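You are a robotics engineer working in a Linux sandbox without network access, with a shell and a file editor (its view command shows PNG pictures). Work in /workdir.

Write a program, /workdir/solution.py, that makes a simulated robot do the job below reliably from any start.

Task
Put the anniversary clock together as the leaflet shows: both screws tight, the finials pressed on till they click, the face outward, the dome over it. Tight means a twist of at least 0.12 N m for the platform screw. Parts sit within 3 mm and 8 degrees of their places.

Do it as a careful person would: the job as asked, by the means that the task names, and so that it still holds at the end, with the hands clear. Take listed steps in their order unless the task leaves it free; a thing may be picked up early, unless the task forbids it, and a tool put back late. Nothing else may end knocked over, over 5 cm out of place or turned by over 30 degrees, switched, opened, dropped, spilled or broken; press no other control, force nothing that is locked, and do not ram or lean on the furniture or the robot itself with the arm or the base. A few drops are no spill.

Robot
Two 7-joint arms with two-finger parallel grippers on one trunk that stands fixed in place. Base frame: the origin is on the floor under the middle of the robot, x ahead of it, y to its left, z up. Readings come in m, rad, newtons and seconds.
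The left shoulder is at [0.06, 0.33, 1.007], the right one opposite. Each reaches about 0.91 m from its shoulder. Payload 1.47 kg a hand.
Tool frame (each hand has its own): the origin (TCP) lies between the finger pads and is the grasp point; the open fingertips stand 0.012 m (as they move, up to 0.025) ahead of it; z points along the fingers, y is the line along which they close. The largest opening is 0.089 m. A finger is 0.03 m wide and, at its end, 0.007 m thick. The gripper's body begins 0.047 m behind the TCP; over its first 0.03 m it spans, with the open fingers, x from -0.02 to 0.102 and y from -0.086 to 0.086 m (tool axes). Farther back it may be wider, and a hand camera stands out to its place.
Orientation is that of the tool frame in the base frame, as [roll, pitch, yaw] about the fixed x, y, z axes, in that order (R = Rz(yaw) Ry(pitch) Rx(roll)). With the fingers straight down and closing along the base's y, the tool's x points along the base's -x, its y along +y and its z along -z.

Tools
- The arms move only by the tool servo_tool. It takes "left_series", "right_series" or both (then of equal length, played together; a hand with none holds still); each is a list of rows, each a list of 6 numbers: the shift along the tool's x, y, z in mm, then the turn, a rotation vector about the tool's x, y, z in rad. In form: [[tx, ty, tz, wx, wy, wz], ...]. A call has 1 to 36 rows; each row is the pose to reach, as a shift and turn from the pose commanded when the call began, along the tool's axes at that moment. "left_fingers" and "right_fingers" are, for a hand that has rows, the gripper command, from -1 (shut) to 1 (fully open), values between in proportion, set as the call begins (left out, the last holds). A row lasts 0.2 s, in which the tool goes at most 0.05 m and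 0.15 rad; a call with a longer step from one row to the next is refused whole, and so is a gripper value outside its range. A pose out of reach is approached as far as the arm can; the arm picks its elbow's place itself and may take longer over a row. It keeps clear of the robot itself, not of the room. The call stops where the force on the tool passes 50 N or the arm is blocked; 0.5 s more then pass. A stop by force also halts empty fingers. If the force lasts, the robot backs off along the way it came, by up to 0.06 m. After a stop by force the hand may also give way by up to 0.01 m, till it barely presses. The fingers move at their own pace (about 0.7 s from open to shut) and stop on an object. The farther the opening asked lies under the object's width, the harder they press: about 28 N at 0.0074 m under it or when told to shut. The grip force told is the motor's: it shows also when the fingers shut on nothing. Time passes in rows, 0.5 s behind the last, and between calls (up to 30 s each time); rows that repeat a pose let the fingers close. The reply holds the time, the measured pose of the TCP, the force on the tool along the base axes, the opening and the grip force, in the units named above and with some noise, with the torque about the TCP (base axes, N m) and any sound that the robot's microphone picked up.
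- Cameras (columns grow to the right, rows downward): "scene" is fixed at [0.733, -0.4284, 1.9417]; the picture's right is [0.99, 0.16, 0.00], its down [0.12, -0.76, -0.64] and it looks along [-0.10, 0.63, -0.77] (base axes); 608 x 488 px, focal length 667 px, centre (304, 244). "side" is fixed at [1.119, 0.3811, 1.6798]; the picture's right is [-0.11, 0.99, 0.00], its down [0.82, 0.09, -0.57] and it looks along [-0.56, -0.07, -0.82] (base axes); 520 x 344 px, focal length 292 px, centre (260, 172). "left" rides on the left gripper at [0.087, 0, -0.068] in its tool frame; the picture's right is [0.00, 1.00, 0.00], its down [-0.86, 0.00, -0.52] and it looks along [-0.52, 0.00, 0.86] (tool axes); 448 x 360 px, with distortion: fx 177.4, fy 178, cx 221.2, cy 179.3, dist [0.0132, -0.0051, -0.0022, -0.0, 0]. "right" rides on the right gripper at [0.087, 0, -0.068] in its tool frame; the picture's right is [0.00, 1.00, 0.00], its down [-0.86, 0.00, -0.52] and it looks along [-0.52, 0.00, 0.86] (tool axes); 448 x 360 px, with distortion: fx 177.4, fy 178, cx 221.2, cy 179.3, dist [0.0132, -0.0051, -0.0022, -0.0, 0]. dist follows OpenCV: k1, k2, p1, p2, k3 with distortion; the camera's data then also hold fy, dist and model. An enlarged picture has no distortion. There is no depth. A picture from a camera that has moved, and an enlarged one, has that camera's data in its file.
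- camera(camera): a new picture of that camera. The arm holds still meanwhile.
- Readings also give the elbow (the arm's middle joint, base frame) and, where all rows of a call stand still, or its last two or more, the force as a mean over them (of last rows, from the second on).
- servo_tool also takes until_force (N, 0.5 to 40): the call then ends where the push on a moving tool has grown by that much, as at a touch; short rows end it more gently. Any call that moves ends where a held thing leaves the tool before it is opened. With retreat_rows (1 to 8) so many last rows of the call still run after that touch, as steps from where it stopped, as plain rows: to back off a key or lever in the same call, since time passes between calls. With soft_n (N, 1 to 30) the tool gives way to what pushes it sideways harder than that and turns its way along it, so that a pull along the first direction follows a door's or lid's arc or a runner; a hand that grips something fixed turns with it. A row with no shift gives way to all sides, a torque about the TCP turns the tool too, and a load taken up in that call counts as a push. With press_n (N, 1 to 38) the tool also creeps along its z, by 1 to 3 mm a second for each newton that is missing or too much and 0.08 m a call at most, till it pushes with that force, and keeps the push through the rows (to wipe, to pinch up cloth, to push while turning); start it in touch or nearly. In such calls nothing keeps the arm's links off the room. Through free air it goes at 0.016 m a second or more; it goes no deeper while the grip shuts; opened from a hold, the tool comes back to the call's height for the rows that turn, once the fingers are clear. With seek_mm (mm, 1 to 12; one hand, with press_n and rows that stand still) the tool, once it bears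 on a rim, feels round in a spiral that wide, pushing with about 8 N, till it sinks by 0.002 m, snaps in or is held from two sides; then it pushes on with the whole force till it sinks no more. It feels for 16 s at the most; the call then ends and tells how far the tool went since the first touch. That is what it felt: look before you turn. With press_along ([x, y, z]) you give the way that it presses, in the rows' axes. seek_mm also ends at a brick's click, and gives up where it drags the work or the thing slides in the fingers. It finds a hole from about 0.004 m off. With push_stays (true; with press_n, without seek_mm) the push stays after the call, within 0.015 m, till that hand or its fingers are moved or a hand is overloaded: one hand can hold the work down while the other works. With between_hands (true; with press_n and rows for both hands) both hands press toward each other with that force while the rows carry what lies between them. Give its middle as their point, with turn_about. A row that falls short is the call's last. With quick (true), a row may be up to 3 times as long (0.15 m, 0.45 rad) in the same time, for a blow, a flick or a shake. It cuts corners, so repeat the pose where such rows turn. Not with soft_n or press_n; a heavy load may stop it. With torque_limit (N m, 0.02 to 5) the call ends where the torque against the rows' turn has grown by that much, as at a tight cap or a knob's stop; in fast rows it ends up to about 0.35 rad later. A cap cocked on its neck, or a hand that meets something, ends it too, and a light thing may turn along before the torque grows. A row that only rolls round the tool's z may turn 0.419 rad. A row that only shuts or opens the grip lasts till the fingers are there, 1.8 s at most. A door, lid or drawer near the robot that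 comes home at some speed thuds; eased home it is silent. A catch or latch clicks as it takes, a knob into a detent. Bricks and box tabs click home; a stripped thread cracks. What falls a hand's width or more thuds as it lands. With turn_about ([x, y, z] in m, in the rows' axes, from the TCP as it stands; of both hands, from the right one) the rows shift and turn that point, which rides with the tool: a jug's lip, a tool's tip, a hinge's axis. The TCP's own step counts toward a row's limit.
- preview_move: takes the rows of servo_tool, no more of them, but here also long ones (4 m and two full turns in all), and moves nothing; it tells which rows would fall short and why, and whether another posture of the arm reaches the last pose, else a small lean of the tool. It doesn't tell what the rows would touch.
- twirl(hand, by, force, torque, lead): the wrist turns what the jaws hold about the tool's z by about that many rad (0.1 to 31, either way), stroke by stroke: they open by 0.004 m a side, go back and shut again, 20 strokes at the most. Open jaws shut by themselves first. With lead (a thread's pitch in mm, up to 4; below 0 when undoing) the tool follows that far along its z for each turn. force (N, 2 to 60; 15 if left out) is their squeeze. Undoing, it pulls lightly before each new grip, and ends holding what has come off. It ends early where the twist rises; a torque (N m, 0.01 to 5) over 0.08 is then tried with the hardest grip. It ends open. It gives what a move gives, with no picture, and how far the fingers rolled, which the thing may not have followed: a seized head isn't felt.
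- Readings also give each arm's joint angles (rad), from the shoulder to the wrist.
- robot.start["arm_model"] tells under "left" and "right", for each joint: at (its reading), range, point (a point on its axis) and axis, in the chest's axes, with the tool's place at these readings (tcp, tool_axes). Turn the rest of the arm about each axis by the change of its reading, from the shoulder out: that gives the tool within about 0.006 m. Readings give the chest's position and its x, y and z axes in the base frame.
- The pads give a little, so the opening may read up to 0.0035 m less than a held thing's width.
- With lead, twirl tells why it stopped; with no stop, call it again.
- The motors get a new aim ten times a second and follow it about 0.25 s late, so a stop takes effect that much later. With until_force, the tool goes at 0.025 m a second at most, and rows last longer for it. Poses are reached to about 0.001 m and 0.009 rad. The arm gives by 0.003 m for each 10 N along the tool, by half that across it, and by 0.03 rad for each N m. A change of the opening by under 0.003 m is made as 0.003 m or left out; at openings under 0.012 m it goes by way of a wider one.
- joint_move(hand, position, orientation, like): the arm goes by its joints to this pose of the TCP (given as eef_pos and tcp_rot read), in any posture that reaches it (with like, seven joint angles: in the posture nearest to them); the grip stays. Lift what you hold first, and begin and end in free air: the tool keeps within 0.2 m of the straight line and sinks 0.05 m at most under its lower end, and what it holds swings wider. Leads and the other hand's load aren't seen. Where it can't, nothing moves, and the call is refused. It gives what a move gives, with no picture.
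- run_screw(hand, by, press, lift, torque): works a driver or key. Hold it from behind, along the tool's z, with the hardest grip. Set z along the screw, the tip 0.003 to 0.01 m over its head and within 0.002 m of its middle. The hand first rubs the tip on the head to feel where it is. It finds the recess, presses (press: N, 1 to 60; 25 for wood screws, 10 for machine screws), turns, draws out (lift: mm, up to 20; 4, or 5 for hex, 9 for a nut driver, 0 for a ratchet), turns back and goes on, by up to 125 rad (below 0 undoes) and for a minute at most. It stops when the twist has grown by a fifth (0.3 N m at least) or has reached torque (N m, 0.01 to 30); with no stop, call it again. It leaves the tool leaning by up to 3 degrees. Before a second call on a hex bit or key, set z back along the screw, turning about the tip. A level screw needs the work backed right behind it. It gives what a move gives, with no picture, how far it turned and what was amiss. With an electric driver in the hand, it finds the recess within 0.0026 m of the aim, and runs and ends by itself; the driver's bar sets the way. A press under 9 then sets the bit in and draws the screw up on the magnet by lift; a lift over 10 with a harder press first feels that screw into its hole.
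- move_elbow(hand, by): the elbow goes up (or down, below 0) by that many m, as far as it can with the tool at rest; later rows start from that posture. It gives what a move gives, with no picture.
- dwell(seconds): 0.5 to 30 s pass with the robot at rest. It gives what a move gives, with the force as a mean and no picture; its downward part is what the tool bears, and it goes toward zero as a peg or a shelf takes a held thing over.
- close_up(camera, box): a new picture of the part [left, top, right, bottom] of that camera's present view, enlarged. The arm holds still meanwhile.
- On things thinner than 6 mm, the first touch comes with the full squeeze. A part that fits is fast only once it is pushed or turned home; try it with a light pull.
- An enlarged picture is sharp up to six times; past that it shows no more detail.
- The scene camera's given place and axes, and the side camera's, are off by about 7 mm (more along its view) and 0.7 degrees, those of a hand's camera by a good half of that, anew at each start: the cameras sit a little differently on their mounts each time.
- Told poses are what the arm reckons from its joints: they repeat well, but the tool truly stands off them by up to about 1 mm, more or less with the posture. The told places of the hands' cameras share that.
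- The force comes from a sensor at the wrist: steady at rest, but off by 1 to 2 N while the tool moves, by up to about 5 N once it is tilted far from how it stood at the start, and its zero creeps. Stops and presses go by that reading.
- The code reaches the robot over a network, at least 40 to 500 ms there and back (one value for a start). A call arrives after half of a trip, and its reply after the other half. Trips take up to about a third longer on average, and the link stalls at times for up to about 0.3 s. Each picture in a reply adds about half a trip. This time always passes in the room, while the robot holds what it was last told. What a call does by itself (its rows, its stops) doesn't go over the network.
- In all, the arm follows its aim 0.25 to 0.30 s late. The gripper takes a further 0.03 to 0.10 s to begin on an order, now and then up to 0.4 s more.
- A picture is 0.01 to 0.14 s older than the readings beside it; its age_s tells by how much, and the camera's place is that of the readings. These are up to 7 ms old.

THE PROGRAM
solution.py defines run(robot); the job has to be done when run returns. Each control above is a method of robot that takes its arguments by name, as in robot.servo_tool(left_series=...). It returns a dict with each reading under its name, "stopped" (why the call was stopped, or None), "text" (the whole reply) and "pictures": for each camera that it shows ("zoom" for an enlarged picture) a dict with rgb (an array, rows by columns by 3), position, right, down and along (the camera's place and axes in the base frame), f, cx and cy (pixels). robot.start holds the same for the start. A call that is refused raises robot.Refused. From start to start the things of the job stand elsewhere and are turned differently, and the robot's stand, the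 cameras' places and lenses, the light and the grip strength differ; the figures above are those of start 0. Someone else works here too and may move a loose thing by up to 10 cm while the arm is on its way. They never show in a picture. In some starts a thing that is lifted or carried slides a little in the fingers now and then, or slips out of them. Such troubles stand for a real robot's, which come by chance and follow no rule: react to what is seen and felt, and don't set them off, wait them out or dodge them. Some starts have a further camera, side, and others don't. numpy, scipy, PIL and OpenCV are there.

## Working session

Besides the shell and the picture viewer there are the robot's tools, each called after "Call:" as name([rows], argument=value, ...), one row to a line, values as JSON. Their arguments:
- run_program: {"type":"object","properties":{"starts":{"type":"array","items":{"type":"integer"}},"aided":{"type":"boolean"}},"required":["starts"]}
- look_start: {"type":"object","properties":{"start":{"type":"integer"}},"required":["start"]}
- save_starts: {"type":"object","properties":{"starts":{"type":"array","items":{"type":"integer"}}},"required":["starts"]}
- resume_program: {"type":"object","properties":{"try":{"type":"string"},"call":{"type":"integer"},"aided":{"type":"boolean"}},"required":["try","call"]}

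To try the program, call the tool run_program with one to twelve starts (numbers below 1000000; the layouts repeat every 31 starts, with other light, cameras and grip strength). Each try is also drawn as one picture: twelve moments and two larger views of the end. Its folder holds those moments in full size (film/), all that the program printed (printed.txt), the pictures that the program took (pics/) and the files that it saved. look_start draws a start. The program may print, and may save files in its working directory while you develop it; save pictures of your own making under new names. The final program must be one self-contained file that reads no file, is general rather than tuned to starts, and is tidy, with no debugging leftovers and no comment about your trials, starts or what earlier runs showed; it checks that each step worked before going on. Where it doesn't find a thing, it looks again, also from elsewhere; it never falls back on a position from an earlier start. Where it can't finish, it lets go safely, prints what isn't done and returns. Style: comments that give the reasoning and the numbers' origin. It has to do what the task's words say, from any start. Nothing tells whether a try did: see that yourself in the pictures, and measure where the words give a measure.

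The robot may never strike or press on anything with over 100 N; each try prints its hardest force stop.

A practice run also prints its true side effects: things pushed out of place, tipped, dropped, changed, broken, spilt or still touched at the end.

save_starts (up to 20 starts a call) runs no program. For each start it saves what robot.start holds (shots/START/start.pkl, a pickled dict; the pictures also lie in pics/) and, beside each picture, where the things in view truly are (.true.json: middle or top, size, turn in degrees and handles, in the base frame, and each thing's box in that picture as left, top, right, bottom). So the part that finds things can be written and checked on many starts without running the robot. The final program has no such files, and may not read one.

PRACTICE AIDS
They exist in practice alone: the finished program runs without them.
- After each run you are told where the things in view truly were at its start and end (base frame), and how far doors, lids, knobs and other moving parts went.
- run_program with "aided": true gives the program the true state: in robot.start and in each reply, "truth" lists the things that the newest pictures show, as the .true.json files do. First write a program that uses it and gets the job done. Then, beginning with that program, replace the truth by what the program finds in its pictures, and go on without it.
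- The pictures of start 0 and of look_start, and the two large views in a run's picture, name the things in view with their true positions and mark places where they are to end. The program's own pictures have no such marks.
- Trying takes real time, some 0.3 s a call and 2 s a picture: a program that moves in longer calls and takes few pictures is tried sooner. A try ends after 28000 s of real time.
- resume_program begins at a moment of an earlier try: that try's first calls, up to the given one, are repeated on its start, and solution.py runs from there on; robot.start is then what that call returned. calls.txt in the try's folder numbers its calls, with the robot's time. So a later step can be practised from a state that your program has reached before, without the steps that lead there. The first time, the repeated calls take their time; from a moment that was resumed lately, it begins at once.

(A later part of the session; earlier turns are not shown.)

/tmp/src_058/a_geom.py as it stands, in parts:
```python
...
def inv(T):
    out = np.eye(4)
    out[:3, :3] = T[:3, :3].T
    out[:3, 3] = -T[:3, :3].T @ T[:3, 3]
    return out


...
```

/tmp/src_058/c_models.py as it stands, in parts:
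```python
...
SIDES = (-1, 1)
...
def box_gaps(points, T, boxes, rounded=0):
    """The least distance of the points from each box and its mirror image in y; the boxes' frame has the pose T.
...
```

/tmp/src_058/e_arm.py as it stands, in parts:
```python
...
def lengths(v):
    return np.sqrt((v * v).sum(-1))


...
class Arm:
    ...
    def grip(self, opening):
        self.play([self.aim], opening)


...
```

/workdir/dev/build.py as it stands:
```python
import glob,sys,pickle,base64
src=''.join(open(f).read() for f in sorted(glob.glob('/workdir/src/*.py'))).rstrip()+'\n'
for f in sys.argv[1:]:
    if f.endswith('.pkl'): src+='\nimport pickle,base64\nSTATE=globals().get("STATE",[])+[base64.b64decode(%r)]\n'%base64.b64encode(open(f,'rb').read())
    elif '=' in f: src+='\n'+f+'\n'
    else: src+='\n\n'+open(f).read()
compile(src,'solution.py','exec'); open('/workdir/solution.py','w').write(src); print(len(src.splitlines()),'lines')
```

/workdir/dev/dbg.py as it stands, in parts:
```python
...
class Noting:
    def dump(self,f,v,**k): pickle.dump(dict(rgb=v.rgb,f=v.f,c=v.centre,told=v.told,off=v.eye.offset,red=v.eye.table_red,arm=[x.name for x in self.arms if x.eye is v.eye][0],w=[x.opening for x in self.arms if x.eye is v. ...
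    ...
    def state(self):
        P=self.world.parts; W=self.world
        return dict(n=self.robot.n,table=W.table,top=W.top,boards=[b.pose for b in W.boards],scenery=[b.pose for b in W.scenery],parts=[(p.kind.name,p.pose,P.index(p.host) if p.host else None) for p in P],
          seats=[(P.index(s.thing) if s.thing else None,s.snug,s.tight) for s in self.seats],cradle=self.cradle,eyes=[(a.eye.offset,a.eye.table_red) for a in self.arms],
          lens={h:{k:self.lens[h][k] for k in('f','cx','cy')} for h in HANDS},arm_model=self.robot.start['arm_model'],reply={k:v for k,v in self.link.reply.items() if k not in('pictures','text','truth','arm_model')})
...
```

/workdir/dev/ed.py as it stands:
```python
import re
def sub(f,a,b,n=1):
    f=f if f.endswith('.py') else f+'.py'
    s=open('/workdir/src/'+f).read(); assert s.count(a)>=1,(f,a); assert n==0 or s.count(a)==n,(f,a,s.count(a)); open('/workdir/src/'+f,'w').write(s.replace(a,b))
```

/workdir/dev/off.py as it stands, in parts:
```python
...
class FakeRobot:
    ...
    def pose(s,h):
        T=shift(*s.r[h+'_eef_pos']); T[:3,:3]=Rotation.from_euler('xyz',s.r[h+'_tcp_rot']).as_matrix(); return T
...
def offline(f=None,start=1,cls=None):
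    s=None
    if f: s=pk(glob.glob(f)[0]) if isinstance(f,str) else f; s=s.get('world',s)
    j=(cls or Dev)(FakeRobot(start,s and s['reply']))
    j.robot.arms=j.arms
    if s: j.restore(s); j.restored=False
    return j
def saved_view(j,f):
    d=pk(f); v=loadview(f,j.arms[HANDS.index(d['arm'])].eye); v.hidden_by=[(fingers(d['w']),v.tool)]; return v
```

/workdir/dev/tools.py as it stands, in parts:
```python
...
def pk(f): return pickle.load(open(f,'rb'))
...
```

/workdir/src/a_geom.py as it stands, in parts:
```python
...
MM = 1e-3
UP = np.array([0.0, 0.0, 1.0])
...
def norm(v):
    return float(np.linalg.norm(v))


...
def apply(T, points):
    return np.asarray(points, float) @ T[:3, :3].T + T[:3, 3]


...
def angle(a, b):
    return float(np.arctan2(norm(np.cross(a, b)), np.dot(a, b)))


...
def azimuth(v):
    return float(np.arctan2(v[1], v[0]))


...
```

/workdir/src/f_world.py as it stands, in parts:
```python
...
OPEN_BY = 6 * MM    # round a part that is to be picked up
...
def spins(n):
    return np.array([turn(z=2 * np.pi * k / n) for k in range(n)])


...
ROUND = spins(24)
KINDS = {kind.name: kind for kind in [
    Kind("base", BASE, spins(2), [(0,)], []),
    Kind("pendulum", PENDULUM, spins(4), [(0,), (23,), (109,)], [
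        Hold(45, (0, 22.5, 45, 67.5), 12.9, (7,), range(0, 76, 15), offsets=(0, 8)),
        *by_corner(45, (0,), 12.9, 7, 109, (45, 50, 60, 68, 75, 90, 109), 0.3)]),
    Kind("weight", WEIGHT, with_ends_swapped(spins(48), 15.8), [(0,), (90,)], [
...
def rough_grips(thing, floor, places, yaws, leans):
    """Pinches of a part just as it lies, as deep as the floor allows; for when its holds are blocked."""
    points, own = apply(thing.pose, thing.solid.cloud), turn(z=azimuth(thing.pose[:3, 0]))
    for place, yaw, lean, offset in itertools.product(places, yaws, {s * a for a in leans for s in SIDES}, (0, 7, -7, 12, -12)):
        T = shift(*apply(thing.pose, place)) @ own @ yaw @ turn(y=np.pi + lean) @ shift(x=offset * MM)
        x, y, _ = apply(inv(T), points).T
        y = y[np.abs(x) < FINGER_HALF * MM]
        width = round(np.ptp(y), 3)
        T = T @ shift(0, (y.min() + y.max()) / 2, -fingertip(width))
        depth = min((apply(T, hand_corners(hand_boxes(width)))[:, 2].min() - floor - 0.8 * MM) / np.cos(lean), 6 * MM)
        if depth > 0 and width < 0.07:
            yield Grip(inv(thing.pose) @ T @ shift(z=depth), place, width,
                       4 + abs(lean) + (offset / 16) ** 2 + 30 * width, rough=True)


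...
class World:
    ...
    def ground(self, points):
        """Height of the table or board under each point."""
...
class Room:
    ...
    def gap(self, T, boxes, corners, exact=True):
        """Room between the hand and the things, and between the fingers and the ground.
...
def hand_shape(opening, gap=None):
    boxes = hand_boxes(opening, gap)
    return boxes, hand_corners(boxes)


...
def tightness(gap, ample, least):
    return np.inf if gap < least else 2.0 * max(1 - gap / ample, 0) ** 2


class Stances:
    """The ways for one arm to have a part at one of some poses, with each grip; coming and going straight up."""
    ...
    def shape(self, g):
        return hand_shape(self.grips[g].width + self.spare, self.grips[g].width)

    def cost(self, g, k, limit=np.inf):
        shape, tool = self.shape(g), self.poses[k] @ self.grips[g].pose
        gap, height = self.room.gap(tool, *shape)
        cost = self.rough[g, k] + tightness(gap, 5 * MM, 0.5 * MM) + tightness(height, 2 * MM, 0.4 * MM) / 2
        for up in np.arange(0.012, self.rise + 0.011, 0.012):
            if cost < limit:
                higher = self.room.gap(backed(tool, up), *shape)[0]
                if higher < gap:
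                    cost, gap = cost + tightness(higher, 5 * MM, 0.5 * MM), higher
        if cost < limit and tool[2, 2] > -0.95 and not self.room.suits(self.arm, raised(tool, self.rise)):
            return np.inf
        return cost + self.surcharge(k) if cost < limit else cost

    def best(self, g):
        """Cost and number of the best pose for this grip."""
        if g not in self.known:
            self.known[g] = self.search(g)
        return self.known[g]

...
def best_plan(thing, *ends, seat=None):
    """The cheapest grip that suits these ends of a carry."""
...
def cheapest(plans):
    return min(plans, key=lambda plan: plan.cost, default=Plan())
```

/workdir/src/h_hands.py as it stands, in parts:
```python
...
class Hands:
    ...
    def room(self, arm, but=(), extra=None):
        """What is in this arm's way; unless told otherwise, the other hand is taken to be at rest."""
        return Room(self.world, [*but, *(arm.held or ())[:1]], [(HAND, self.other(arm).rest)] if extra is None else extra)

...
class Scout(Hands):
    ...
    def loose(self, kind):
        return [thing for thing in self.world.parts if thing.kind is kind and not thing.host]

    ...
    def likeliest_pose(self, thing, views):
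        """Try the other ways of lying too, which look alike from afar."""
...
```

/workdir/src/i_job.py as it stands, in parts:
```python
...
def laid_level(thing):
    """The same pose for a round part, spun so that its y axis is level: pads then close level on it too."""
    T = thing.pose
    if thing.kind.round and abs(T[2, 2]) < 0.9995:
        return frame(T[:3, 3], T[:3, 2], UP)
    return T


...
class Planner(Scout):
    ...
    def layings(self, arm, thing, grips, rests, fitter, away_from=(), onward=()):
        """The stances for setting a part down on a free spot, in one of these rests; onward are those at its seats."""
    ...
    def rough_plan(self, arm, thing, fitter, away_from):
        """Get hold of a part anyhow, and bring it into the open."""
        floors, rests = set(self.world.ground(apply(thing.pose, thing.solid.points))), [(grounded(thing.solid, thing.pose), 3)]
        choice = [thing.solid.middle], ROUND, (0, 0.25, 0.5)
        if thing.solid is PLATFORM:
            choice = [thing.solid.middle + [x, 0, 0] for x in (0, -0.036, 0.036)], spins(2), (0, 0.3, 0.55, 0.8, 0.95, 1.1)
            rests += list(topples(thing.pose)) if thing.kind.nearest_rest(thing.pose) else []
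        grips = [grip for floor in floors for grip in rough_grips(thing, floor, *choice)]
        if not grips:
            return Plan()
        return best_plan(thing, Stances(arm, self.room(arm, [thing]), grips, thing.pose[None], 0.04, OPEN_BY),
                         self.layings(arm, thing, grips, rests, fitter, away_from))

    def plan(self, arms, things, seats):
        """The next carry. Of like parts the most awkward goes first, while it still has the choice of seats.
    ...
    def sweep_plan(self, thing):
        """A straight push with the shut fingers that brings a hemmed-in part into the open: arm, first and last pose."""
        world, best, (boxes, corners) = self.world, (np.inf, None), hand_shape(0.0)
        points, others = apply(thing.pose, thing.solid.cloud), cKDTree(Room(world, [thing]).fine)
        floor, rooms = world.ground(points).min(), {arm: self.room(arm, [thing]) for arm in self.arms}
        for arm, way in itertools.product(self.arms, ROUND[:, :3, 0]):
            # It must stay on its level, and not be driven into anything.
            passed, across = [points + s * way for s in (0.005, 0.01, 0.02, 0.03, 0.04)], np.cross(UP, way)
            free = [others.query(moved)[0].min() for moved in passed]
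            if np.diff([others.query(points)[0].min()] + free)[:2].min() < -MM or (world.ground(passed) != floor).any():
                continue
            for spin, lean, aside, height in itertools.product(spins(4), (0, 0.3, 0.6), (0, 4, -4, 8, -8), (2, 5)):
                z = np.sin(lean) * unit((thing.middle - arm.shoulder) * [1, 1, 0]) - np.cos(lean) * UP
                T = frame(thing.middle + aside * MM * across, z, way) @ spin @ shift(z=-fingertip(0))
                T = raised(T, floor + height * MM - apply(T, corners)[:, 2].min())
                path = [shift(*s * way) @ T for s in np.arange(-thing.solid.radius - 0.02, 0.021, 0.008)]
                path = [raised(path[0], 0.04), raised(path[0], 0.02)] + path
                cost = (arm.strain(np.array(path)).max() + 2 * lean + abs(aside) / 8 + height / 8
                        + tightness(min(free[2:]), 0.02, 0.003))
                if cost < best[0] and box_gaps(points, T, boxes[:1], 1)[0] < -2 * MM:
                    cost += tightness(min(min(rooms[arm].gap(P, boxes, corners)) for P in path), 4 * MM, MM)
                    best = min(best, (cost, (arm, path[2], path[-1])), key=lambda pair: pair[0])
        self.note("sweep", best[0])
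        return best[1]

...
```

View /tmp/a.png

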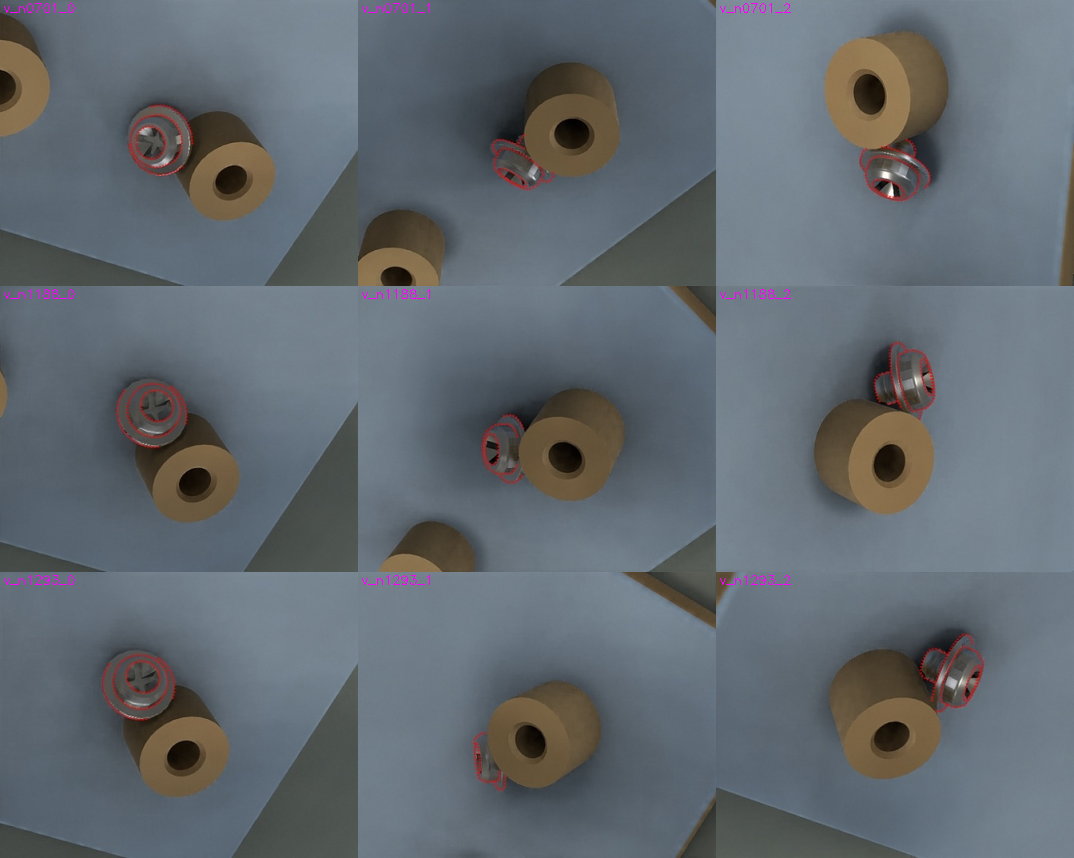

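```bash
cd /workdir; cat > /tmp/a4.py <<'E'
exec(open('/workdir/dev/off.py').read())
VERBOSE=0
for n in ('n0701','n1188'):
    f='/workdir/runs/058_start3/%s_examine_screw0.pkl'%n
    d=pk(f); j=offline(d,3); views=[saved_view(j,g) for g in sorted(glob.glob(f[:-5]+'*.pkl'))]
    s=min(j.loose(KINDS['screw']),key=lambda t:norm(t.pose-d['T0']))
    s.pose,sh=j.likeliest_pose(s,views); B=j.world.boards[1]
    pickle.dump((j.state(),),open('/tmp/st3_%s.pkl'%n,'wb'))
    arm=j.arms[1]; room=j.room(arm,[s])
    for nm,grips in (('rough',list(rough_grips(s,j.world.ground(s.middle),[s.solid.middle],ROUND,(0,.25,.5)))),('own',s.kind.grips)):
        P=s.pose if nm=='rough' else laid_level(s)
        st=Stances(arm,room,grips,P[None],.04,OPEN_BY); out=[]
        for g,G in enumerate(grips):
            T=P@G.pose; boxes,corners=st.shape(g); gap,h=room.gap(T,boxes,corners); TB=inv(B.pose)@T
            out.append((gap*1000,h*1000,st.rough[g,0],st.best(g)[0],np.degrees(azimuth(TB[:3,1])),np.degrees(angle(T[:3,2],-UP)),*TB[:2,3]*1000,G.width*1000))
        out=np.array(out); out=out[out[:,1]>0]; print(n,nm); print(out[np.argsort(-out[:,0])[:5]])
E
OMP_NUM_THREADS=1 python /tmp/a4.py
```

```text
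n0701 rough
[[  -0.01    0.8     0.22     inf   89.88   14.32   86.24 -100.94   12.  ]
 [  -0.01    0.8     0.21     inf  -90.12   14.32   86.24 -100.94   12.  ]
 [  -0.56    0.8     0.12     inf   89.88    0.     80.61 -100.93   12.  ]
 [  -0.56    0.8     0.13     inf  -90.12    0.     80.61 -100.93   12.  ]
 [  -1.2     0.8     0.13     inf  -90.12    0.     85.61 -100.94   12.  ]]
n0701 own
[[  -0.84    1.21    0.23     inf   94.13   12.39   85.64 -101.43   12.3 ]
 [  -1.49    1.28    0.14     inf   94.13    2.39   81.69 -101.71   12.3 ]
 [  -1.86    1.      0.34     inf   94.13   27.61   92.52 -100.93   12.3 ]
 [  -1.86    1.11    0.24     inf   94.13   17.61   96.72 -100.63   12.3 ]
 [  -1.86    1.25    0.17     inf   94.13    7.61  100.8  -100.33   12.3 ]]
n1188 rough
[[  -0.66    0.8     0.16     inf   59.88   14.32   88.92  -90.67   11.  ]
 [  -0.66    0.8     0.24     inf -120.12   14.32   88.92  -90.67   11.  ]
 [  -0.86    0.8     0.17     inf -120.12    0.     88.38  -90.36   11.  ]
 [  -0.86    0.8     0.08     inf   59.88    0.     88.38  -90.36   11.  ]
 [  -0.93    0.8     0.08     inf   59.88    0.     84.05  -87.85   11.  ]]
n1188 own
[[ -2.     1.28   0.05    inf  26.11   2.6   89.54 -84.3   12.3 ]
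 [ -2.77   1.21   0.1     inf  26.11  12.6   91.29 -87.86  12.3 ]
 [ -4.13   1.04   0.16    inf  26.11  22.6   93.12 -91.6   12.3 ]
 [ -4.35   0.99   0.22    inf  26.11  32.6   94.99 -95.41  12.3 ]
 [ -4.57   0.92   0.92    inf  26.11  37.4   92.46 -90.26  12.3 ]]
```

```bash
cd /workdir; cat > /tmp/a5.py <<'E'
exec(open('/workdir/dev/off.py').read())
VERBOSE=0
j=offline(pk('/tmp/st3_n1188.pkl')[0],3); s=j.loose(KINDS['screw'])[0]; B=j.world.boards[1]
arm=j.arms[1]; room=j.room(arm,[s])
grips=list(rough_grips(s,j.world.ground(s.middle),[s.solid.middle],ROUND,(0,.25,.5)))
for G in grips:
    T=s.pose@G.pose; TB=inv(B.pose)@T
    if abs(np.degrees(azimuth(TB[:3,1]))-60)<2 and TB[2,2]<-.999:
        boxes,c=hand_shape(G.width+OPEN_BY,G.width)
        g=[box_gaps(p[None],T,boxes[:3],1).min() for p in room.fine[lengths(room.fine-s.middle)<.05]]
        p=room.fine[lengths(room.fine-s.middle)<.05][np.argmin(g)]
        print(TB[:3,3]*1000,min(g)*1000,apply(inv(B.pose),p)*1000,apply(inv(T),p)*1000,boxes[0]*1000)
E
OMP_NUM_THREADS=1 python /tmp/a5.py | cut -c1-200; sed -n 1,87p src/b_solid.py | grep -n "cloud" ; sed -n 84,95p src/c_models.py
```

```text
[ 94.43 -93.87  25.87] -2.508659 [109.   -93.07   9.64] [-12.2    8.01  16.22] [[-15.7    5.5  -16.11]
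 [ 15.7   15.5   24.89]]
[ 88.38 -90.36  25.87] -0.86315346 [104.08 -92.12   6.89] [-14.47   6.36  18.97] [[-15.7    5.5  -16.11]
 [ 15.7   15.5   24.89]]
[100.49 -97.38  25.86] -2.508659 [109.   -93.07   9.64] [-5.2   8.01 16.22] [[-15.7    5.5  -16.11]
 [ 15.7   15.5   24.89]]
[ 84.05 -87.85  25.87] -0.9297384 [  67.76 -101.84   11.02] [  7.07 -20.27  14.86] [[-15.7    5.5  -16.11]
 [ 15.7   15.5   24.89]]
[104.81 -99.89  25.86] -2.508659 [109.   -93.07   9.64] [-0.2   8.01 16.22] [[-15.7    5.5  -16.11]
 [ 15.7   15.5   24.89]]
83:    def cloud(self):

def board(fixtures):
    """A blue board, with its origin in the middle of its top; x runs to the right as the robot sees it."""
    solid = Solid([block(135, 130, (-8, -0.1), OTHER), block(135, 130, (-0.1, 0), BLUE), *fixtures])
    # Its flat top counts as ground; only the rim and the fixtures are obstacles.
    top = skin(solid.pieces[1], 2 * MM)
    solid.cloud = np.vstack([top[(np.abs(top[:, :2]) > [0.133, 0.128]).any(1)], Solid(fixtures).cloud])
    return solid


LEFT_BOARD = board([
    *[turned([(1.8, 0), (1.8, 8)], WOOD, (x, -90), 8) for x in (-90, -40, 10, 60)],
```

```bash
cd /workdir; cat > /tmp/e.py <<'E'
exec(open('/workdir/dev/ed.py').read())
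sub('f_world','''    for place, yaw, lean, offset in itertools.product(places, yaws, {s * a for a in leans for s in SIDES}, (0, 7, -7, 12, -12)):''','''    for place, yaw, lean, offset in itertools.product(places, yaws, {s * a for a in leans for s in SIDES},
                                                      {s * x for x in (0, 7, 10, 12) for s in SIDES}):''')
E
python /tmp/e.py; cat > /tmp/a6.py <<'E'
exec(open('/workdir/dev/off.py').read())
VERBOSE=0
import time
for n in ('n0701','n1188'):
    j=offline(pk('/tmp/st3_%s.pkl'%n)[0],3); s=j.loose(KINDS['screw'])[0]; B=j.world.boards[1]
    t0=time.time(); p=j.plan(j.arms,[s],[q for q in j.screws if not q.thing]); print(n,'plan',p.cost,p.grip and p.grip.rough,time.time()-t0)
    if p.grip: TB=inv(B.pose)@p.taken@p.grip.pose; print(TB[:3,3]*1000,TB[:3,1],TB[:3,2])
    t0=time.time(); sw=j.sweep_plan(s); print(sw and [(inv(B.pose)@T)[:3]*[1,1,1,1000] for T in sw[1:]],time.time()-t0)
E
OMP_NUM_THREADS=1 python /tmp/a6.py | cut -c1-200
```

```text
n0701 plan inf None 1.8178277015686035
[array([[  -0.26,    0.97,   -0.  ,   95.52],
       [   0.97,    0.26,   -0.  , -127.28],
       [  -0.  ,   -0.  ,   -1.  ,   29.41]]), array([[ -0.26,   0.97,  -0.  ,  85.18],
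       [  0.97,   0.26,  -0.  , -88.64],
       [ -0.  ,  -0.  ,  -1.  ,  29.41]])] 1.5656328201293945
n1188 plan inf None 1.6460576057434082
[array([[  -0.26,    0.97,   -0.  ,   93.36],
       [   0.97,    0.26,   -0.  , -121.45],
       [  -0.  ,   -0.  ,   -1.  ,   29.45]]), array([[ -0.26,   0.97,  -0.  ,  83.04],
       [  0.97,   0.26,  -0.  , -82.8 ],
       [ -0.  ,  -0.  ,  -1.  ,  29.44]])] 2.3854541778564453
```

```bash
cd /workdir; cat > /tmp/e.py <<'E'
exec(open('/workdir/dev/ed.py').read())
sub('i_job','''abs(aside) / 8 + height / 8
''','''abs(aside) / 8 + height / 2
''')
E
python /tmp/e.py; cat > /tmp/a4.py <<'E'
exec(open('/workdir/dev/off.py').read())
VERBOSE=0
for n in ('n0701','n1188'):
    j=offline(pk('/tmp/st3_%s.pkl'%n)[0],3); s=j.loose(KINDS['screw'])[0]; B=j.world.boards[1]
    arm=j.arms[1]; room=j.room(arm,[s])
    sw=j.sweep_plan(s); print(sw and [((inv(B.pose)@T)[:3,3]*1000,(inv(B.pose)@T)[:3,0]) for T in sw[1:]])
    for yaws,spare in ((ROUND,OPEN_BY),(spins(48),OPEN_BY),(spins(48),3*MM)):
        grips=list(rough_grips(s,j.world.ground(s.middle),[s.solid.middle],yaws,(0,.25,.5)))
        P=s.pose
        st=Stances(arm,room,grips,P[None],.04,spare); out=[]
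        for g,G in enumerate(grips):
            T=P@G.pose; boxes,corners=st.shape(g); gap,h=room.gap(T,boxes,corners); TB=inv(B.pose)@T
            out.append((gap*1000,h*1000,st.rough[g,0],st.best(g)[0],np.degrees(azimuth(TB[:3,1])),np.degrees(angle(T[:3,2],-UP)),*TB[:2,3]*1000,G.width*1000))
        out=np.array(out); out=out[out[:,1]>0]; print(n,len(yaws),spare); print(out[np.argsort(-out[:,0])[:6:2]])
E
OMP_NUM_THREADS=1 python /tmp/a4.py
```

```text
[(array([  95.52, -127.28,   29.41]), array([-0.26,  0.97, -0.  ])), (array([ 85.18, -88.64,  29.41]), array([-0.26,  0.97, -0.  ]))]
n0701 24 0.006
[[   0.44    0.8     0.12     inf   89.88    0.     82.61 -100.93   12.  ]
 [  -0.01    0.8     0.21     inf  -90.12   14.32   86.24 -100.94   12.  ]
 [  -0.56    0.8     0.13     inf  -90.12    0.     80.61 -100.93   12.  ]]
n0701 48 0.006
[[   0.44    0.8     0.12     inf   89.88    0.     82.61 -100.93   12.  ]
 [  -0.01    0.8     0.21     inf  -90.12   14.32   86.24 -100.94   12.  ]
 [  -0.29    0.8     0.27     inf   97.38   14.32   88.33 -101.46   12.  ]]
n0701 48 0.003
[[   0.44    0.8     0.12     inf   89.88    0.     82.61 -100.93   12.  ]
 [  -0.01    0.8     0.21     inf  -90.12   14.32   86.24 -100.94   12.  ]
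 [  -0.29    0.8     0.24     inf  -82.62   14.32   88.33 -101.46   12.  ]]
[(array([  93.36, -121.45,   29.45]), array([-0.26,  0.97, -0.  ])), (array([ 83.04, -82.8 ,  29.44]), array([-0.26,  0.97, -0.  ]))]
n1188 24 0.006
[[  -0.39    0.8     0.24     inf -120.12   14.32   90.7   -91.7    11.  ]
 [  -0.66    0.8     0.16     inf   59.88   14.32   88.92  -90.67   11.  ]
 [  -0.66    0.8     0.08     inf   59.88    0.     85.78  -88.85   11.  ]]
n1188 48 0.006
[[   0.02    0.8     0.05     inf   37.38    0.     87.1   -84.48   12.  ]
 [  -0.06    0.8     0.25     inf -127.62   14.32   89.38  -90.03   12.  ]
 [  -0.39    0.8     0.24     inf -120.12   14.32   90.7   -91.7    11.  ]]
n1188 48 0.003
[[   0.6     0.8     0.17    2.08 -120.12    0.     85.78  -88.85   11.  ]
 [   0.57    0.8     0.24    2.16 -120.12   14.32   88.92  -90.67   11.  ]
 [   0.11    0.8     0.43     inf -142.62    0.     87.1   -84.48   12.  ]]
```

```bash
cd /workdir; cat > /tmp/e.py <<'E'
exec(open('/workdir/dev/ed.py').read())
sub('i_job','''abs(aside) / 8 + height / 2
''','''abs(aside) / 8 + height / 4
''')
sub('i_job','''        return best_plan(thing, Stances(arm, self.room(arm, [thing]), grips, thing.pose[None], 0.04, OPEN_BY),
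                         self.layings(arm, thing, grips, rests, fitter, away_from))''','''        room, puts = self.room(arm, [thing]), self.layings(arm, thing, grips, rests, fitter, away_from)
        return cheapest(best_plan(thing, Stances(arm, room, grips, thing.pose[None], 0.04, spare, cost), puts)
                        for spare, cost in ((OPEN_BY, 0), (OPEN_BY / 2, 1)))''')
sub('f_world','''        gap, height = self.room.gap(tool, *shape)
        cost = self.rough[g, k] + tightness(gap, 5 * MM, 0.5 * MM) + tightness(height, 2 * MM, 0.4 * MM) / 2
''','''        gap, height = self.room.gap(tool, *shape)
        least = 0 if self.grips[g].rough else 0.5 * MM    # as a last resort, the fingers may brush a holder
        cost = self.rough[g, k] + tightness(gap, 5 * MM, least) + tightness(height, 2 * MM, 0.4 * MM) / 2
''')
sub('f_world','cost + tightness(higher, 5 * MM, 0.5 * MM), higher','cost + tightness(higher, 5 * MM, least), higher')
E
python /tmp/e.py; OMP_NUM_THREADS=1 python /tmp/a6.py | grep -v "^ *\[ *-\?0\.\|array"| cut -c1-200
```

```text
n0701 plan 12.445818013865207 True 2.2549264430999756
[  82.61 -100.93   25.87] [-0. -1.  0.] [-0. -0. -1.]
n1188 plan 13.388219760358396 True 1.9700284004211426
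[ 85.78 -88.85  25.87] [-0.5  -0.86  0.  ] [-0. -0. -1.]
```

```bash
cd /workdir
python dev/build.py dev/dbg.py KEEP=1 MAXT=7; rm -rf /tmp/src_059; cp -r src /tmp/src_059; python -c "import ast;ast.parse(open('solution.py').read())"; df -h /workdir | tail -1; du -sh runs
```

```text
3082 lines
/dev/vda        252G   16G   66G  20% /
14G	runs
```

Call:
run_program(starts=[34,35,36,38,43,8,9,11])

```text
start 34: the program ran to its end; ended at 1781 s after 1098 calls; force stops 0; side effects: none; picture: runs/059_start34/film.png
truly, at the start (base frame, m): clock base middle [0.602, 0.036, 0.788], turned 95.0 degrees; pendulum middle [0.716, 0.316, 0.778], turned -89.0 degrees; pendulum weight middle [0.628, 0.452, 0.756], turned 88.0 degrees; pendulum weight middle [0.536, 0.377, 0.748], turned -177.0 degrees; pendulum weight middle [0.643, 0.51, 0.756], turned 87.0 degrees; pendulum weight middle [0.621, 0.344, 0.756], turned 115.0 degrees; pillar middle [0.66, 0.48, 0.781], turned -90.0 degrees; pillar middle [0.66, 0.42, 0.781], turned -90.0 degrees; platform middle [0.762, 0.474, 0.764], turned 139.0 degrees; clock movement middle [0.731, -0.342, 0.769], turned -12.0 degrees; clock face middle [0.765, 0.315, 0.776], turned -90.0 degrees; clear dome middle [0.766, -0.178, 0.845], turned 151.0 degrees; platform screw middle [0.576, -0.088, 0.752], turned -141.0 degrees; platform screw middle [0.58, -0.312, 0.752], turned 108.0 degrees; finial middle [0.757, -0.297, 0.754], turned 97.0 degrees; finial middle [0.644, -0.245, 0.754], turned -58.0 degrees
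truly, at the end (base frame, m): clock base middle [0.602, 0.036, 0.788], turned 94.0 degrees; pendulum middle [0.603, 0.036, 0.797], turned -83.0 degrees; pendulum weight middle [0.617, 0.054, 0.784], turned 28.0 degrees; pendulum weight middle [0.589, 0.019, 0.784], turned -170.0 degrees; pendulum weight middle [0.585, 0.05, 0.784], turned 102.0 degrees; pendulum weight middle [0.62, 0.023, 0.784], turned 113.0 degrees; pillar middle [0.606, -0.005, 0.798], turned -121.0 degrees; pillar middle [0.6, 0.078, 0.798], turned -130.0 degrees; platform middle [0.603, 0.036, 0.837], turned -86.0 degrees; clock movement middle [0.599, 0.036, 0.857], turned -85.0 degrees; clock face middle [0.59, 0.035, 0.867], turned -85.0 degrees; clear dome middle [0.602, 0.038, 0.854], turned 169.0 degrees; platform screw middle [0.599, 0.078, 0.836], turned 175.0 degrees; platform screw middle [0.606, -0.006, 0.836], turned -158.0 degrees; finial middle [0.606, 0.02, 0.889], turned -146.0 degrees; finial middle [0.603, 0.054, 0.889], turned -146.0 degrees
The clock is put together.
calls 1098 t 1781 real 3504

start 35: the program ran to its end; ended at 2334 s after 1551 calls; force stops 0; side effects: none; picture: runs/059_start35/film.png
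truly, at the start (base frame, m): clock base middle [0.669, 0.175, 0.788], turned 78.0 degrees; pendulum middle [0.657, 0.439, 0.778], turned 103.0 degrees; pendulum weight middle [0.569, 0.639, 0.748], turned -35.0 degrees; pendulum weight middle [0.554, 0.465, 0.756], turned 30.0 degrees; pendulum weight middle [0.598, 0.596, 0.756], turned -27.0 degrees; pendulum weight middle [0.541, 0.43, 0.748], turned 111.0 degrees; pillar middle [0.66, 0.58, 0.781], turned -90.0 degrees; pillar middle [0.66, 0.52, 0.781], turned -90.0 degrees; platform middle [0.77, 0.559, 0.764], turned -81.0 degrees; clock movement middle [0.597, -0.233, 0.769], turned -84.0 degrees; clock face middle [0.765, 0.415, 0.776], turned -90.0 degrees; clear dome middle [0.77, -0.112, 0.845], turned -82.0 degrees; platform screw middle [0.671, -0.246, 0.752], turned -120.0 degrees; platform screw middle [0.592, 0.028, 0.744], turned -7.0 degrees; finial middle [0.597, -0.128, 0.754], turned -3.0 degrees; finial middle [0.653, -0.209, 0.754], turned 55.0 degrees
truly, at the end (base frame, m): clock base middle [0.668, 0.175, 0.788], turned 78.0 degrees; pendulum middle [0.668, 0.175, 0.797], turned 169.0 degrees; pendulum weight middle [0.655, 0.194, 0.784], turned 19.0 degrees; pendulum weight middle [0.687, 0.188, 0.784], turned 2.0 degrees; pendulum weight middle [0.681, 0.157, 0.784], turned -64.0 degrees; pendulum weight middle [0.65, 0.163, 0.784], turned 99.0 degrees; pillar middle [0.677, 0.216, 0.798], turned -120.0 degrees; pillar middle [0.66, 0.134, 0.798], turned -133.0 degrees; platform middle [0.668, 0.175, 0.837], turned -102.0 degrees; clock movement middle [0.664, 0.175, 0.857], turned -102.0 degrees; clock face middle [0.655, 0.177, 0.867], turned -102.0 degrees; clear dome middle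 [0.668, 0.177, 0.854], turned -60.0 degrees; platform screw middle [0.659, 0.134, 0.836], turned -124.0 degrees; finial middle [0.673, 0.191, 0.889], turned 148.0 degrees; finial middle [0.666, 0.158, 0.889], turned -169.0 degrees
While trying to run down screw 1: the screw does not stand in its hole.
While trying to fit the screw (1 to go): the screw is not where it was.
The clock is put together.
calls 1551 t 2334 real 4080

start 36: the program did not end by itself; ended at 700 s after 840 calls; force stops 0; side effects: none; picture: runs/059_start36/film.png
truly, at the start (base frame, m): clock base middle [0.642, 0.078, 0.788], turned -54.0 degrees; pendulum middle [0.793, 0.23, 0.771], turned 54.0 degrees; pendulum weight middle [0.627, 0.522, 0.756], turned 162.0 degrees; pendulum weight middle [0.554, 0.24, 0.748], turned -17.0 degrees; pendulum weight middle [0.558, 0.522, 0.756], turned 21.0 degrees; pendulum weight middle [0.58, 0.37, 0.756], turned -42.0 degrees; pillar middle [0.647, 0.493, 0.781], turned -88.0 degrees; pillar middle [0.649, 0.433, 0.781], turned -88.0 degrees; platform middle [0.818, 0.452, 0.752], turned -133.0 degrees; clock movement middle [0.807, -0.34, 0.769], turned 92.0 degrees; clock face middle [0.757, 0.331, 0.776], turned -88.0 degrees; clear dome middle [0.725, -0.185, 0.845], turned -90.0 degrees; platform screw middle [0.542, -0.329, 0.744], turned -109.0 degrees; platform screw middle [0.632, -0.152, 0.752], turned 31.0 degrees; finial middle [0.584, -0.34, 0.754], turned 155.0 degrees; finial middle [0.748, -0.285, 0.754], turned 73.0 degrees
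truly, at the end (base frame, m): clock base middle [0.642, 0.078, 0.788], turned -54.0 degrees; pendulum middle [0.643, 0.078, 0.797], turned 36.0 degrees; pendulum weight middle [0.683, 0.309, 0.764], turned 160.0 degrees; pendulum weight middle [0.62, 0.082, 0.784], turned 15.0 degrees; pendulum weight middle [0.639, 0.056, 0.784], turned 37.0 degrees; pendulum weight middle [0.646, 0.1, 0.784], turned -95.0 degrees; pillar middle [0.647, 0.493, 0.781], turned -88.0 degrees; pillar middle [0.649, 0.433, 0.781], turned -88.0 degrees; platform middle [0.818, 0.452, 0.752], turned -133.0 degrees; clock movement middle [0.807, -0.34, 0.769], turned 92.0 degrees; clock face middle [0.757, 0.331, 0.776], turned -88.0 degrees; clear dome middle [0.725, -0.185, 0.845], turned -90.0 degrees; platform screw middle [0.542, -0.329, 0.744], turned -109.0 degrees; platform screw middle [0.632, -0.152, 0.752], turned 31.0 degrees; finial middle [0.584, -0.34, 0.754], turned 155.0 degrees; finial middle [0.748, -0.285, 0.754], turned 73.0 degrees
While trying to fit the weight (4 to go): the weight slipped out of the left hand.
While trying to fit the weight (1 to go): the part is nowhere to be seen.
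While trying to fit the weight (1 to go): the part is nowhere to be seen.

start 38: the program ran to its end; ended at 2423 s after 1405 calls; force stops 0; side effects: none; picture: runs/059_start38/film.png
truly, at the start (base frame, m): clock base middle [0.654, 0.115, 0.788], turned -79.0 degrees; pendulum middle [0.676, 0.352, 0.779], turned 163.0 degrees; pendulum weight middle [0.524, 0.266, 0.748], turned 88.0 degrees; pendulum weight middle [0.625, 0.475, 0.756], turned 34.0 degrees; pendulum weight middle [0.553, 0.365, 0.756], turned 3.0 degrees; pendulum weight middle [0.541, 0.426, 0.748], turned -158.0 degrees; pillar middle [0.66, 0.48, 0.781], turned -90.0 degrees; pillar middle [0.66, 0.42, 0.781], turned -90.0 degrees; platform middle [0.808, 0.384, 0.754], turned -173.0 degrees; clock movement middle [0.655, -0.196, 0.769], turned 9.0 degrees; clock face middle [0.765, 0.315, 0.776], turned -90.0 degrees; clear dome middle [0.849, -0.274, 0.841], turned -4.0 degrees; platform screw middle [0.587, -0.105, 0.744], turned 34.0 degrees; finial middle [0.696, -0.297, 0.754], turned -129.0 degrees; finial middle [0.591, -0.33, 0.754], turned 161.0 degrees; stubby screwdriver middle [0.583, -0.19, 0.764], turned -93.0 degrees
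truly, at the end (base frame, m): clock base middle [0.652, 0.119, 0.788], turned -79.0 degrees; pendulum middle [0.652, 0.118, 0.797], turned 99.0 degrees; pendulum weight middle [0.634, 0.131, 0.784], turned -39.0 degrees; pendulum weight middle [0.666, 0.136, 0.784], turned -113.0 degrees; pendulum weight middle [0.671, 0.105, 0.784], turned -78.0 degrees; pendulum weight middle [0.64, 0.1, 0.784], turned -146.0 degrees; pillar middle [0.66, 0.077, 0.798], turned -107.0 degrees; pillar middle [0.645, 0.16, 0.798], turned -125.0 degrees; platform middle [0.652, 0.118, 0.837], turned 101.0 degrees; clock movement middle [0.649, 0.118, 0.857], turned -79.0 degrees; clock face middle [0.64, 0.116, 0.867], turned -79.0 degrees; clear dome middle [0.653, 0.119, 0.854], turned 42.0 degrees; platform screw middle [0.644, 0.16, 0.836], turned -88.0 degrees; platform screw middle [0.66, 0.077, 0.836], turned 146.0 degrees; finial middle [0.651, 0.135, 0.889], turned -132.0 degrees; finial middle [0.657, 0.102, 0.889], turned -174.0 degrees
While trying to fit the screw (2 to go): the screw is not where it was.
While trying to fit the screw (1 to go): the screw is not where it was.
While trying to fit the screw (1 to go): the screw is not where it was.
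The clock is put together.
calls 1405 t 2423 real 4020

start 43: the program ran to its end; ended at 1721 s after 1152 calls; force stops 0; side effects: none; picture: runs/059_start43/film.png
truly, at the start (base frame, m): clock base middle [0.656, 0.072, 0.788], turned 108.0 degrees; pendulum middle [0.666, 0.274, 0.779], turned 1.0 degrees; pendulum weight middle [0.563, 0.277, 0.756], turned 69.0 degrees; pendulum weight middle [0.687, 0.539, 0.748], turned 51.0 degrees; pendulum weight middle [0.537, 0.497, 0.748], turned -53.0 degrees; pendulum weight middle [0.65, 0.363, 0.756], turned 74.0 degrees; pillar middle [0.66, 0.48, 0.781], turned -90.0 degrees; pillar middle [0.66, 0.42, 0.781], turned -90.0 degrees; platform middle [0.813, 0.461, 0.757], turned -160.0 degrees; clock movement middle [0.67, -0.308, 0.769], turned 163.0 degrees; clock face middle [0.765, 0.315, 0.776], turned -90.0 degrees; clear dome middle [0.772, -0.165, 0.845], turned -166.0 degrees; finial middle [0.671, -0.24, 0.754], turned 60.0 degrees; finial middle [0.74, -0.3, 0.754], turned -100.0 degrees; stubby screwdriver middle [0.59, -0.16, 0.764], turned -90.0 degrees; clock board middle [0.68, -0.22, 0.75], turned -90.0 degrees
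truly, at the end (base frame, m): clock base middle [0.652, 0.074, 0.788], turned 108.0 degrees; pendulum middle [0.652, 0.074, 0.797], turned 20.0 degrees; pendulum weight middle [0.661, 0.094, 0.784], turned 76.0 degrees; pendulum weight middle [0.631, 0.083, 0.784], turned 129.0 degrees; pendulum weight middle [0.643, 0.053, 0.784], turned -49.0 degrees; pendulum weight middle [0.672, 0.064, 0.784], turned 122.0 degrees; pillar middle [0.638, 0.114, 0.798], turned -107.0 degrees; pillar middle [0.665, 0.034, 0.798], turned -121.0 degrees; platform middle [0.652, 0.073, 0.837], turned 109.0 degrees; clock movement middle [0.648, 0.073, 0.857], turned -73.0 degrees; clock face middle [0.639, 0.07, 0.867], turned -73.0 degrees; clear dome middle [0.652, 0.074, 0.854], turned -145.0 degrees; platform screw middle [0.638, 0.114, 0.836], turned -127.0 degrees; platform screw middle [0.665, 0.034, 0.836], turned 74.0 degrees; finial middle [0.658, 0.058, 0.889], turned -166.0 degrees; finial middle [0.648, 0.091, 0.889], turned -136.0 degrees
While trying to fit the weight (4 to go): the weight is not where it was.
While trying to run down screw 2: no free way for the hand.
The clock is put together.
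calls 1152 t 1721 real 3385

start 8: the program ran to its end; ended at 2047 s after 1157 calls; force stops 0; side effects: none; picture: runs/059_start8/film.png
truly, at the start (base frame, m): clock base middle [0.643, 0.107, 0.788], turned 91.0 degrees; pendulum middle [0.68, 0.305, 0.78], turned -90.0 degrees; pendulum weight middle [0.602, 0.271, 0.756], turned 6.0 degrees; pendulum weight middle [0.551, 0.319, 0.756], turned -127.0 degrees; pendulum weight middle [0.542, 0.241, 0.748], turned 78.0 degrees; pendulum weight middle [0.632, 0.365, 0.756], turned 1.0 degrees; pillar middle [0.66, 0.48, 0.781], turned -90.0 degrees; pillar middle [0.66, 0.42, 0.781], turned -90.0 degrees; platform middle [0.72, 0.47, 0.754], turned -113.0 degrees; clock movement middle [0.806, -0.31, 0.769], turned 94.0 degrees; clock face middle [0.765, 0.315, 0.776], turned -90.0 degrees; clear dome middle [0.725, -0.185, 0.845], turned -90.0 degrees; platform screw middle [0.718, -0.371, 0.744], turned 60.0 degrees; platform screw middle [0.565, -0.368, 0.744], turned 152.0 degrees; finial middle [0.599, -0.245, 0.754], turned 13.0 degrees; finial middle [0.739, -0.274, 0.754], turned 32.0 degrees
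truly, at the end (base frame, m): clock base middle [0.642, 0.11, 0.788], turned 90.0 degrees; pendulum middle [0.641, 0.111, 0.797], turned -90.0 degrees; pendulum weight middle [0.657, 0.095, 0.784], turned -91.0 degrees; pendulum weight middle [0.657, 0.127, 0.784], turned -46.0 degrees; pendulum weight middle [0.626, 0.095, 0.784], turned 35.0 degrees; pendulum weight middle [0.626, 0.127, 0.784], turned -8.0 degrees; pillar middle [0.642, 0.153, 0.798], turned -120.0 degrees; pillar middle [0.642, 0.069, 0.798], turned -110.0 degrees; platform middle [0.642, 0.11, 0.837], turned 90.0 degrees; clock movement middle [0.639, 0.111, 0.857], turned -90.0 degrees; clock face middle [0.63, 0.111, 0.867], turned -90.0 degrees; clear dome middle [0.642, 0.11, 0.854], turned -57.0 degrees; platform screw middle [0.642, 0.068, 0.836], turned 71.0 degrees; finial middle [0.644, 0.128, 0.889], turned -172.0 degrees; finial middle [0.644, 0.094, 0.889], turned -175.0 degrees
While trying to fit the finial (2 to go): the finial is not where it was.
The clock is put together.
calls 1157 t 2047 real 3643

start 9: the program ran to its end; ended at 2378 s after 1312 calls; force stops 0; side effects: none; picture: runs/059_start9/film.png
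truly, at the start (base frame, m): clock base middle [0.647, 0.076, 0.788], turned -40.0 degrees; pendulum middle [0.686, 0.234, 0.77], turned -99.0 degrees; pendulum weight middle [0.62, 0.236, 0.748], turned -15.0 degrees; pendulum weight middle [0.541, 0.292, 0.751], turned -159.0 degrees; pendulum weight middle [0.582, 0.536, 0.748], turned 73.0 degrees; pendulum weight middle [0.624, 0.506, 0.756], turned -86.0 degrees; pillar middle [0.66, 0.48, 0.781], turned -90.0 degrees; pillar middle [0.66, 0.42, 0.781], turned -90.0 degrees; platform middle [0.775, 0.489, 0.754], turned 139.0 degrees; clock movement middle [0.699, -0.27, 0.769], turned -174.0 degrees; clock face middle [0.765, 0.315, 0.776], turned -90.0 degrees; clear dome middle [0.754, -0.167, 0.845], turned -176.0 degrees; platform screw middle [0.593, -0.372, 0.744], turned -176.0 degrees; platform screw middle [0.745, -0.365, 0.744], turned -125.0 degrees; finial middle [0.857, -0.23, 0.746], turned -157.0 degrees; finial middle [0.605, -0.293, 0.754], turned 106.0 degrees
truly, at the end (base frame, m): clock base middle [0.651, 0.074, 0.788], turned -41.0 degrees; pendulum middle [0.65, 0.074, 0.797], turned -41.0 degrees; pendulum weight middle [0.628, 0.073, 0.784], turned 142.0 degrees; pendulum weight middle [0.652, 0.052, 0.784], turned 121.0 degrees; pendulum weight middle [0.648, 0.097, 0.784], turned 30.0 degrees; pendulum weight middle [0.673, 0.076, 0.784], turned 15.0 degrees; pillar middle [0.683, 0.047, 0.798], turned -134.0 degrees; pillar middle [0.619, 0.101, 0.798], turned -119.0 degrees; platform middle [0.651, 0.074, 0.837], turned 139.0 degrees; clock movement middle [0.653, 0.077, 0.857], turned 141.0 degrees; clock face middle [0.659, 0.085, 0.867], turned 141.0 degrees; clear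 dome middle [0.65, 0.074, 0.854], turned 177.0 degrees; platform screw middle [0.683, 0.047, 0.836], turned -139.0 degrees; finial middle [0.663, 0.062, 0.889], turned -131.0 degrees; finial middle [0.637, 0.084, 0.889], turned 133.0 degrees
While trying to fit the weight (1 to go): the weight slipped out of the left hand.
The clock is put together.
calls 1312 t 2378 real 4296

start 11: the program did not end by itself; ended at 1105 s after 942 calls; force stops 0; side effects: none; picture: runs/059_start11/film.png
truly, at the start (base frame, m): clock base middle [0.606, 0.07, 0.788], turned 94.0 degrees; pendulum middle [0.798, 0.236, 0.771], turned -156.0 degrees; pendulum weight middle [0.628, 0.282, 0.756], turned -51.0 degrees; pendulum weight middle [0.54, 0.283, 0.748], turned 158.0 degrees; pendulum weight middle [0.636, 0.468, 0.756], turned -80.0 degrees; pendulum weight middle [0.624, 0.233, 0.748], turned -6.0 degrees; pillar middle [0.667, 0.474, 0.781], turned -91.0 degrees; pillar middle [0.666, 0.414, 0.781], turned -91.0 degrees; platform middle [0.81, 0.416, 0.758], turned 38.0 degrees; clock movement middle [0.658, -0.287, 0.769], turned -85.0 degrees; clock face middle [0.77, 0.307, 0.776], turned -91.0 degrees; clear dome middle [0.73, -0.159, 0.845], turned -85.0 degrees; platform screw middle [0.545, -0.268, 0.744], turned 153.0 degrees; finial middle [0.605, -0.287, 0.754], turned -17.0 degrees; finial middle [0.76, -0.284, 0.754], turned 81.0 degrees; stubby screwdriver middle [0.593, -0.147, 0.764], turned -85.0 degrees
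truly, at the end (base frame, m): clock base middle [0.606, 0.07, 0.788], turned 94.0 degrees; pendulum middle [0.606, 0.069, 0.797], turned -85.0 degrees; pendulum weight middle [0.623, 0.055, 0.784], turned -46.0 degrees; pendulum weight middle [0.592, 0.052, 0.784], turned -175.0 degrees; pendulum weight middle [0.62, 0.086, 0.784], turned 144.0 degrees; pendulum weight middle [0.589, 0.084, 0.784], turned 144.0 degrees; pillar middle [0.609, 0.028, 0.798], turned -114.0 degrees; pillar middle [0.603, 0.112, 0.798], turned -130.0 degrees; platform middle [0.81, 0.416, 0.758], turned 38.0 degrees; clock movement middle [0.658, -0.287, 0.769], turned -85.0 degrees; clock face middle [0.77, 0.307, 0.776], turned -91.0 degrees; clear dome middle [0.73, -0.159, 0.845], turned -85.0 degrees; platform screw middle [0.545, -0.268, 0.744], turned 153.0 degrees; finial middle [0.605, -0.287, 0.754], turned -17.0 degrees; finial middle [0.76, -0.284, 0.754], turned 81.0 degrees; stubby screwdriver middle [0.593, -0.147, 0.764], turned -85.0 degrees
While trying to fit the pendulum (1 to go): the pendulum is not where it was.
While trying to fit the platform (1 to go): the platform is not where it was.
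While trying to fit the platform (1 to go): the platform is not where it was.
While trying to fit the platform (1 to go): the platform is not where it was.
While trying to fit the platform (1 to go): the platform is not where it was.
```

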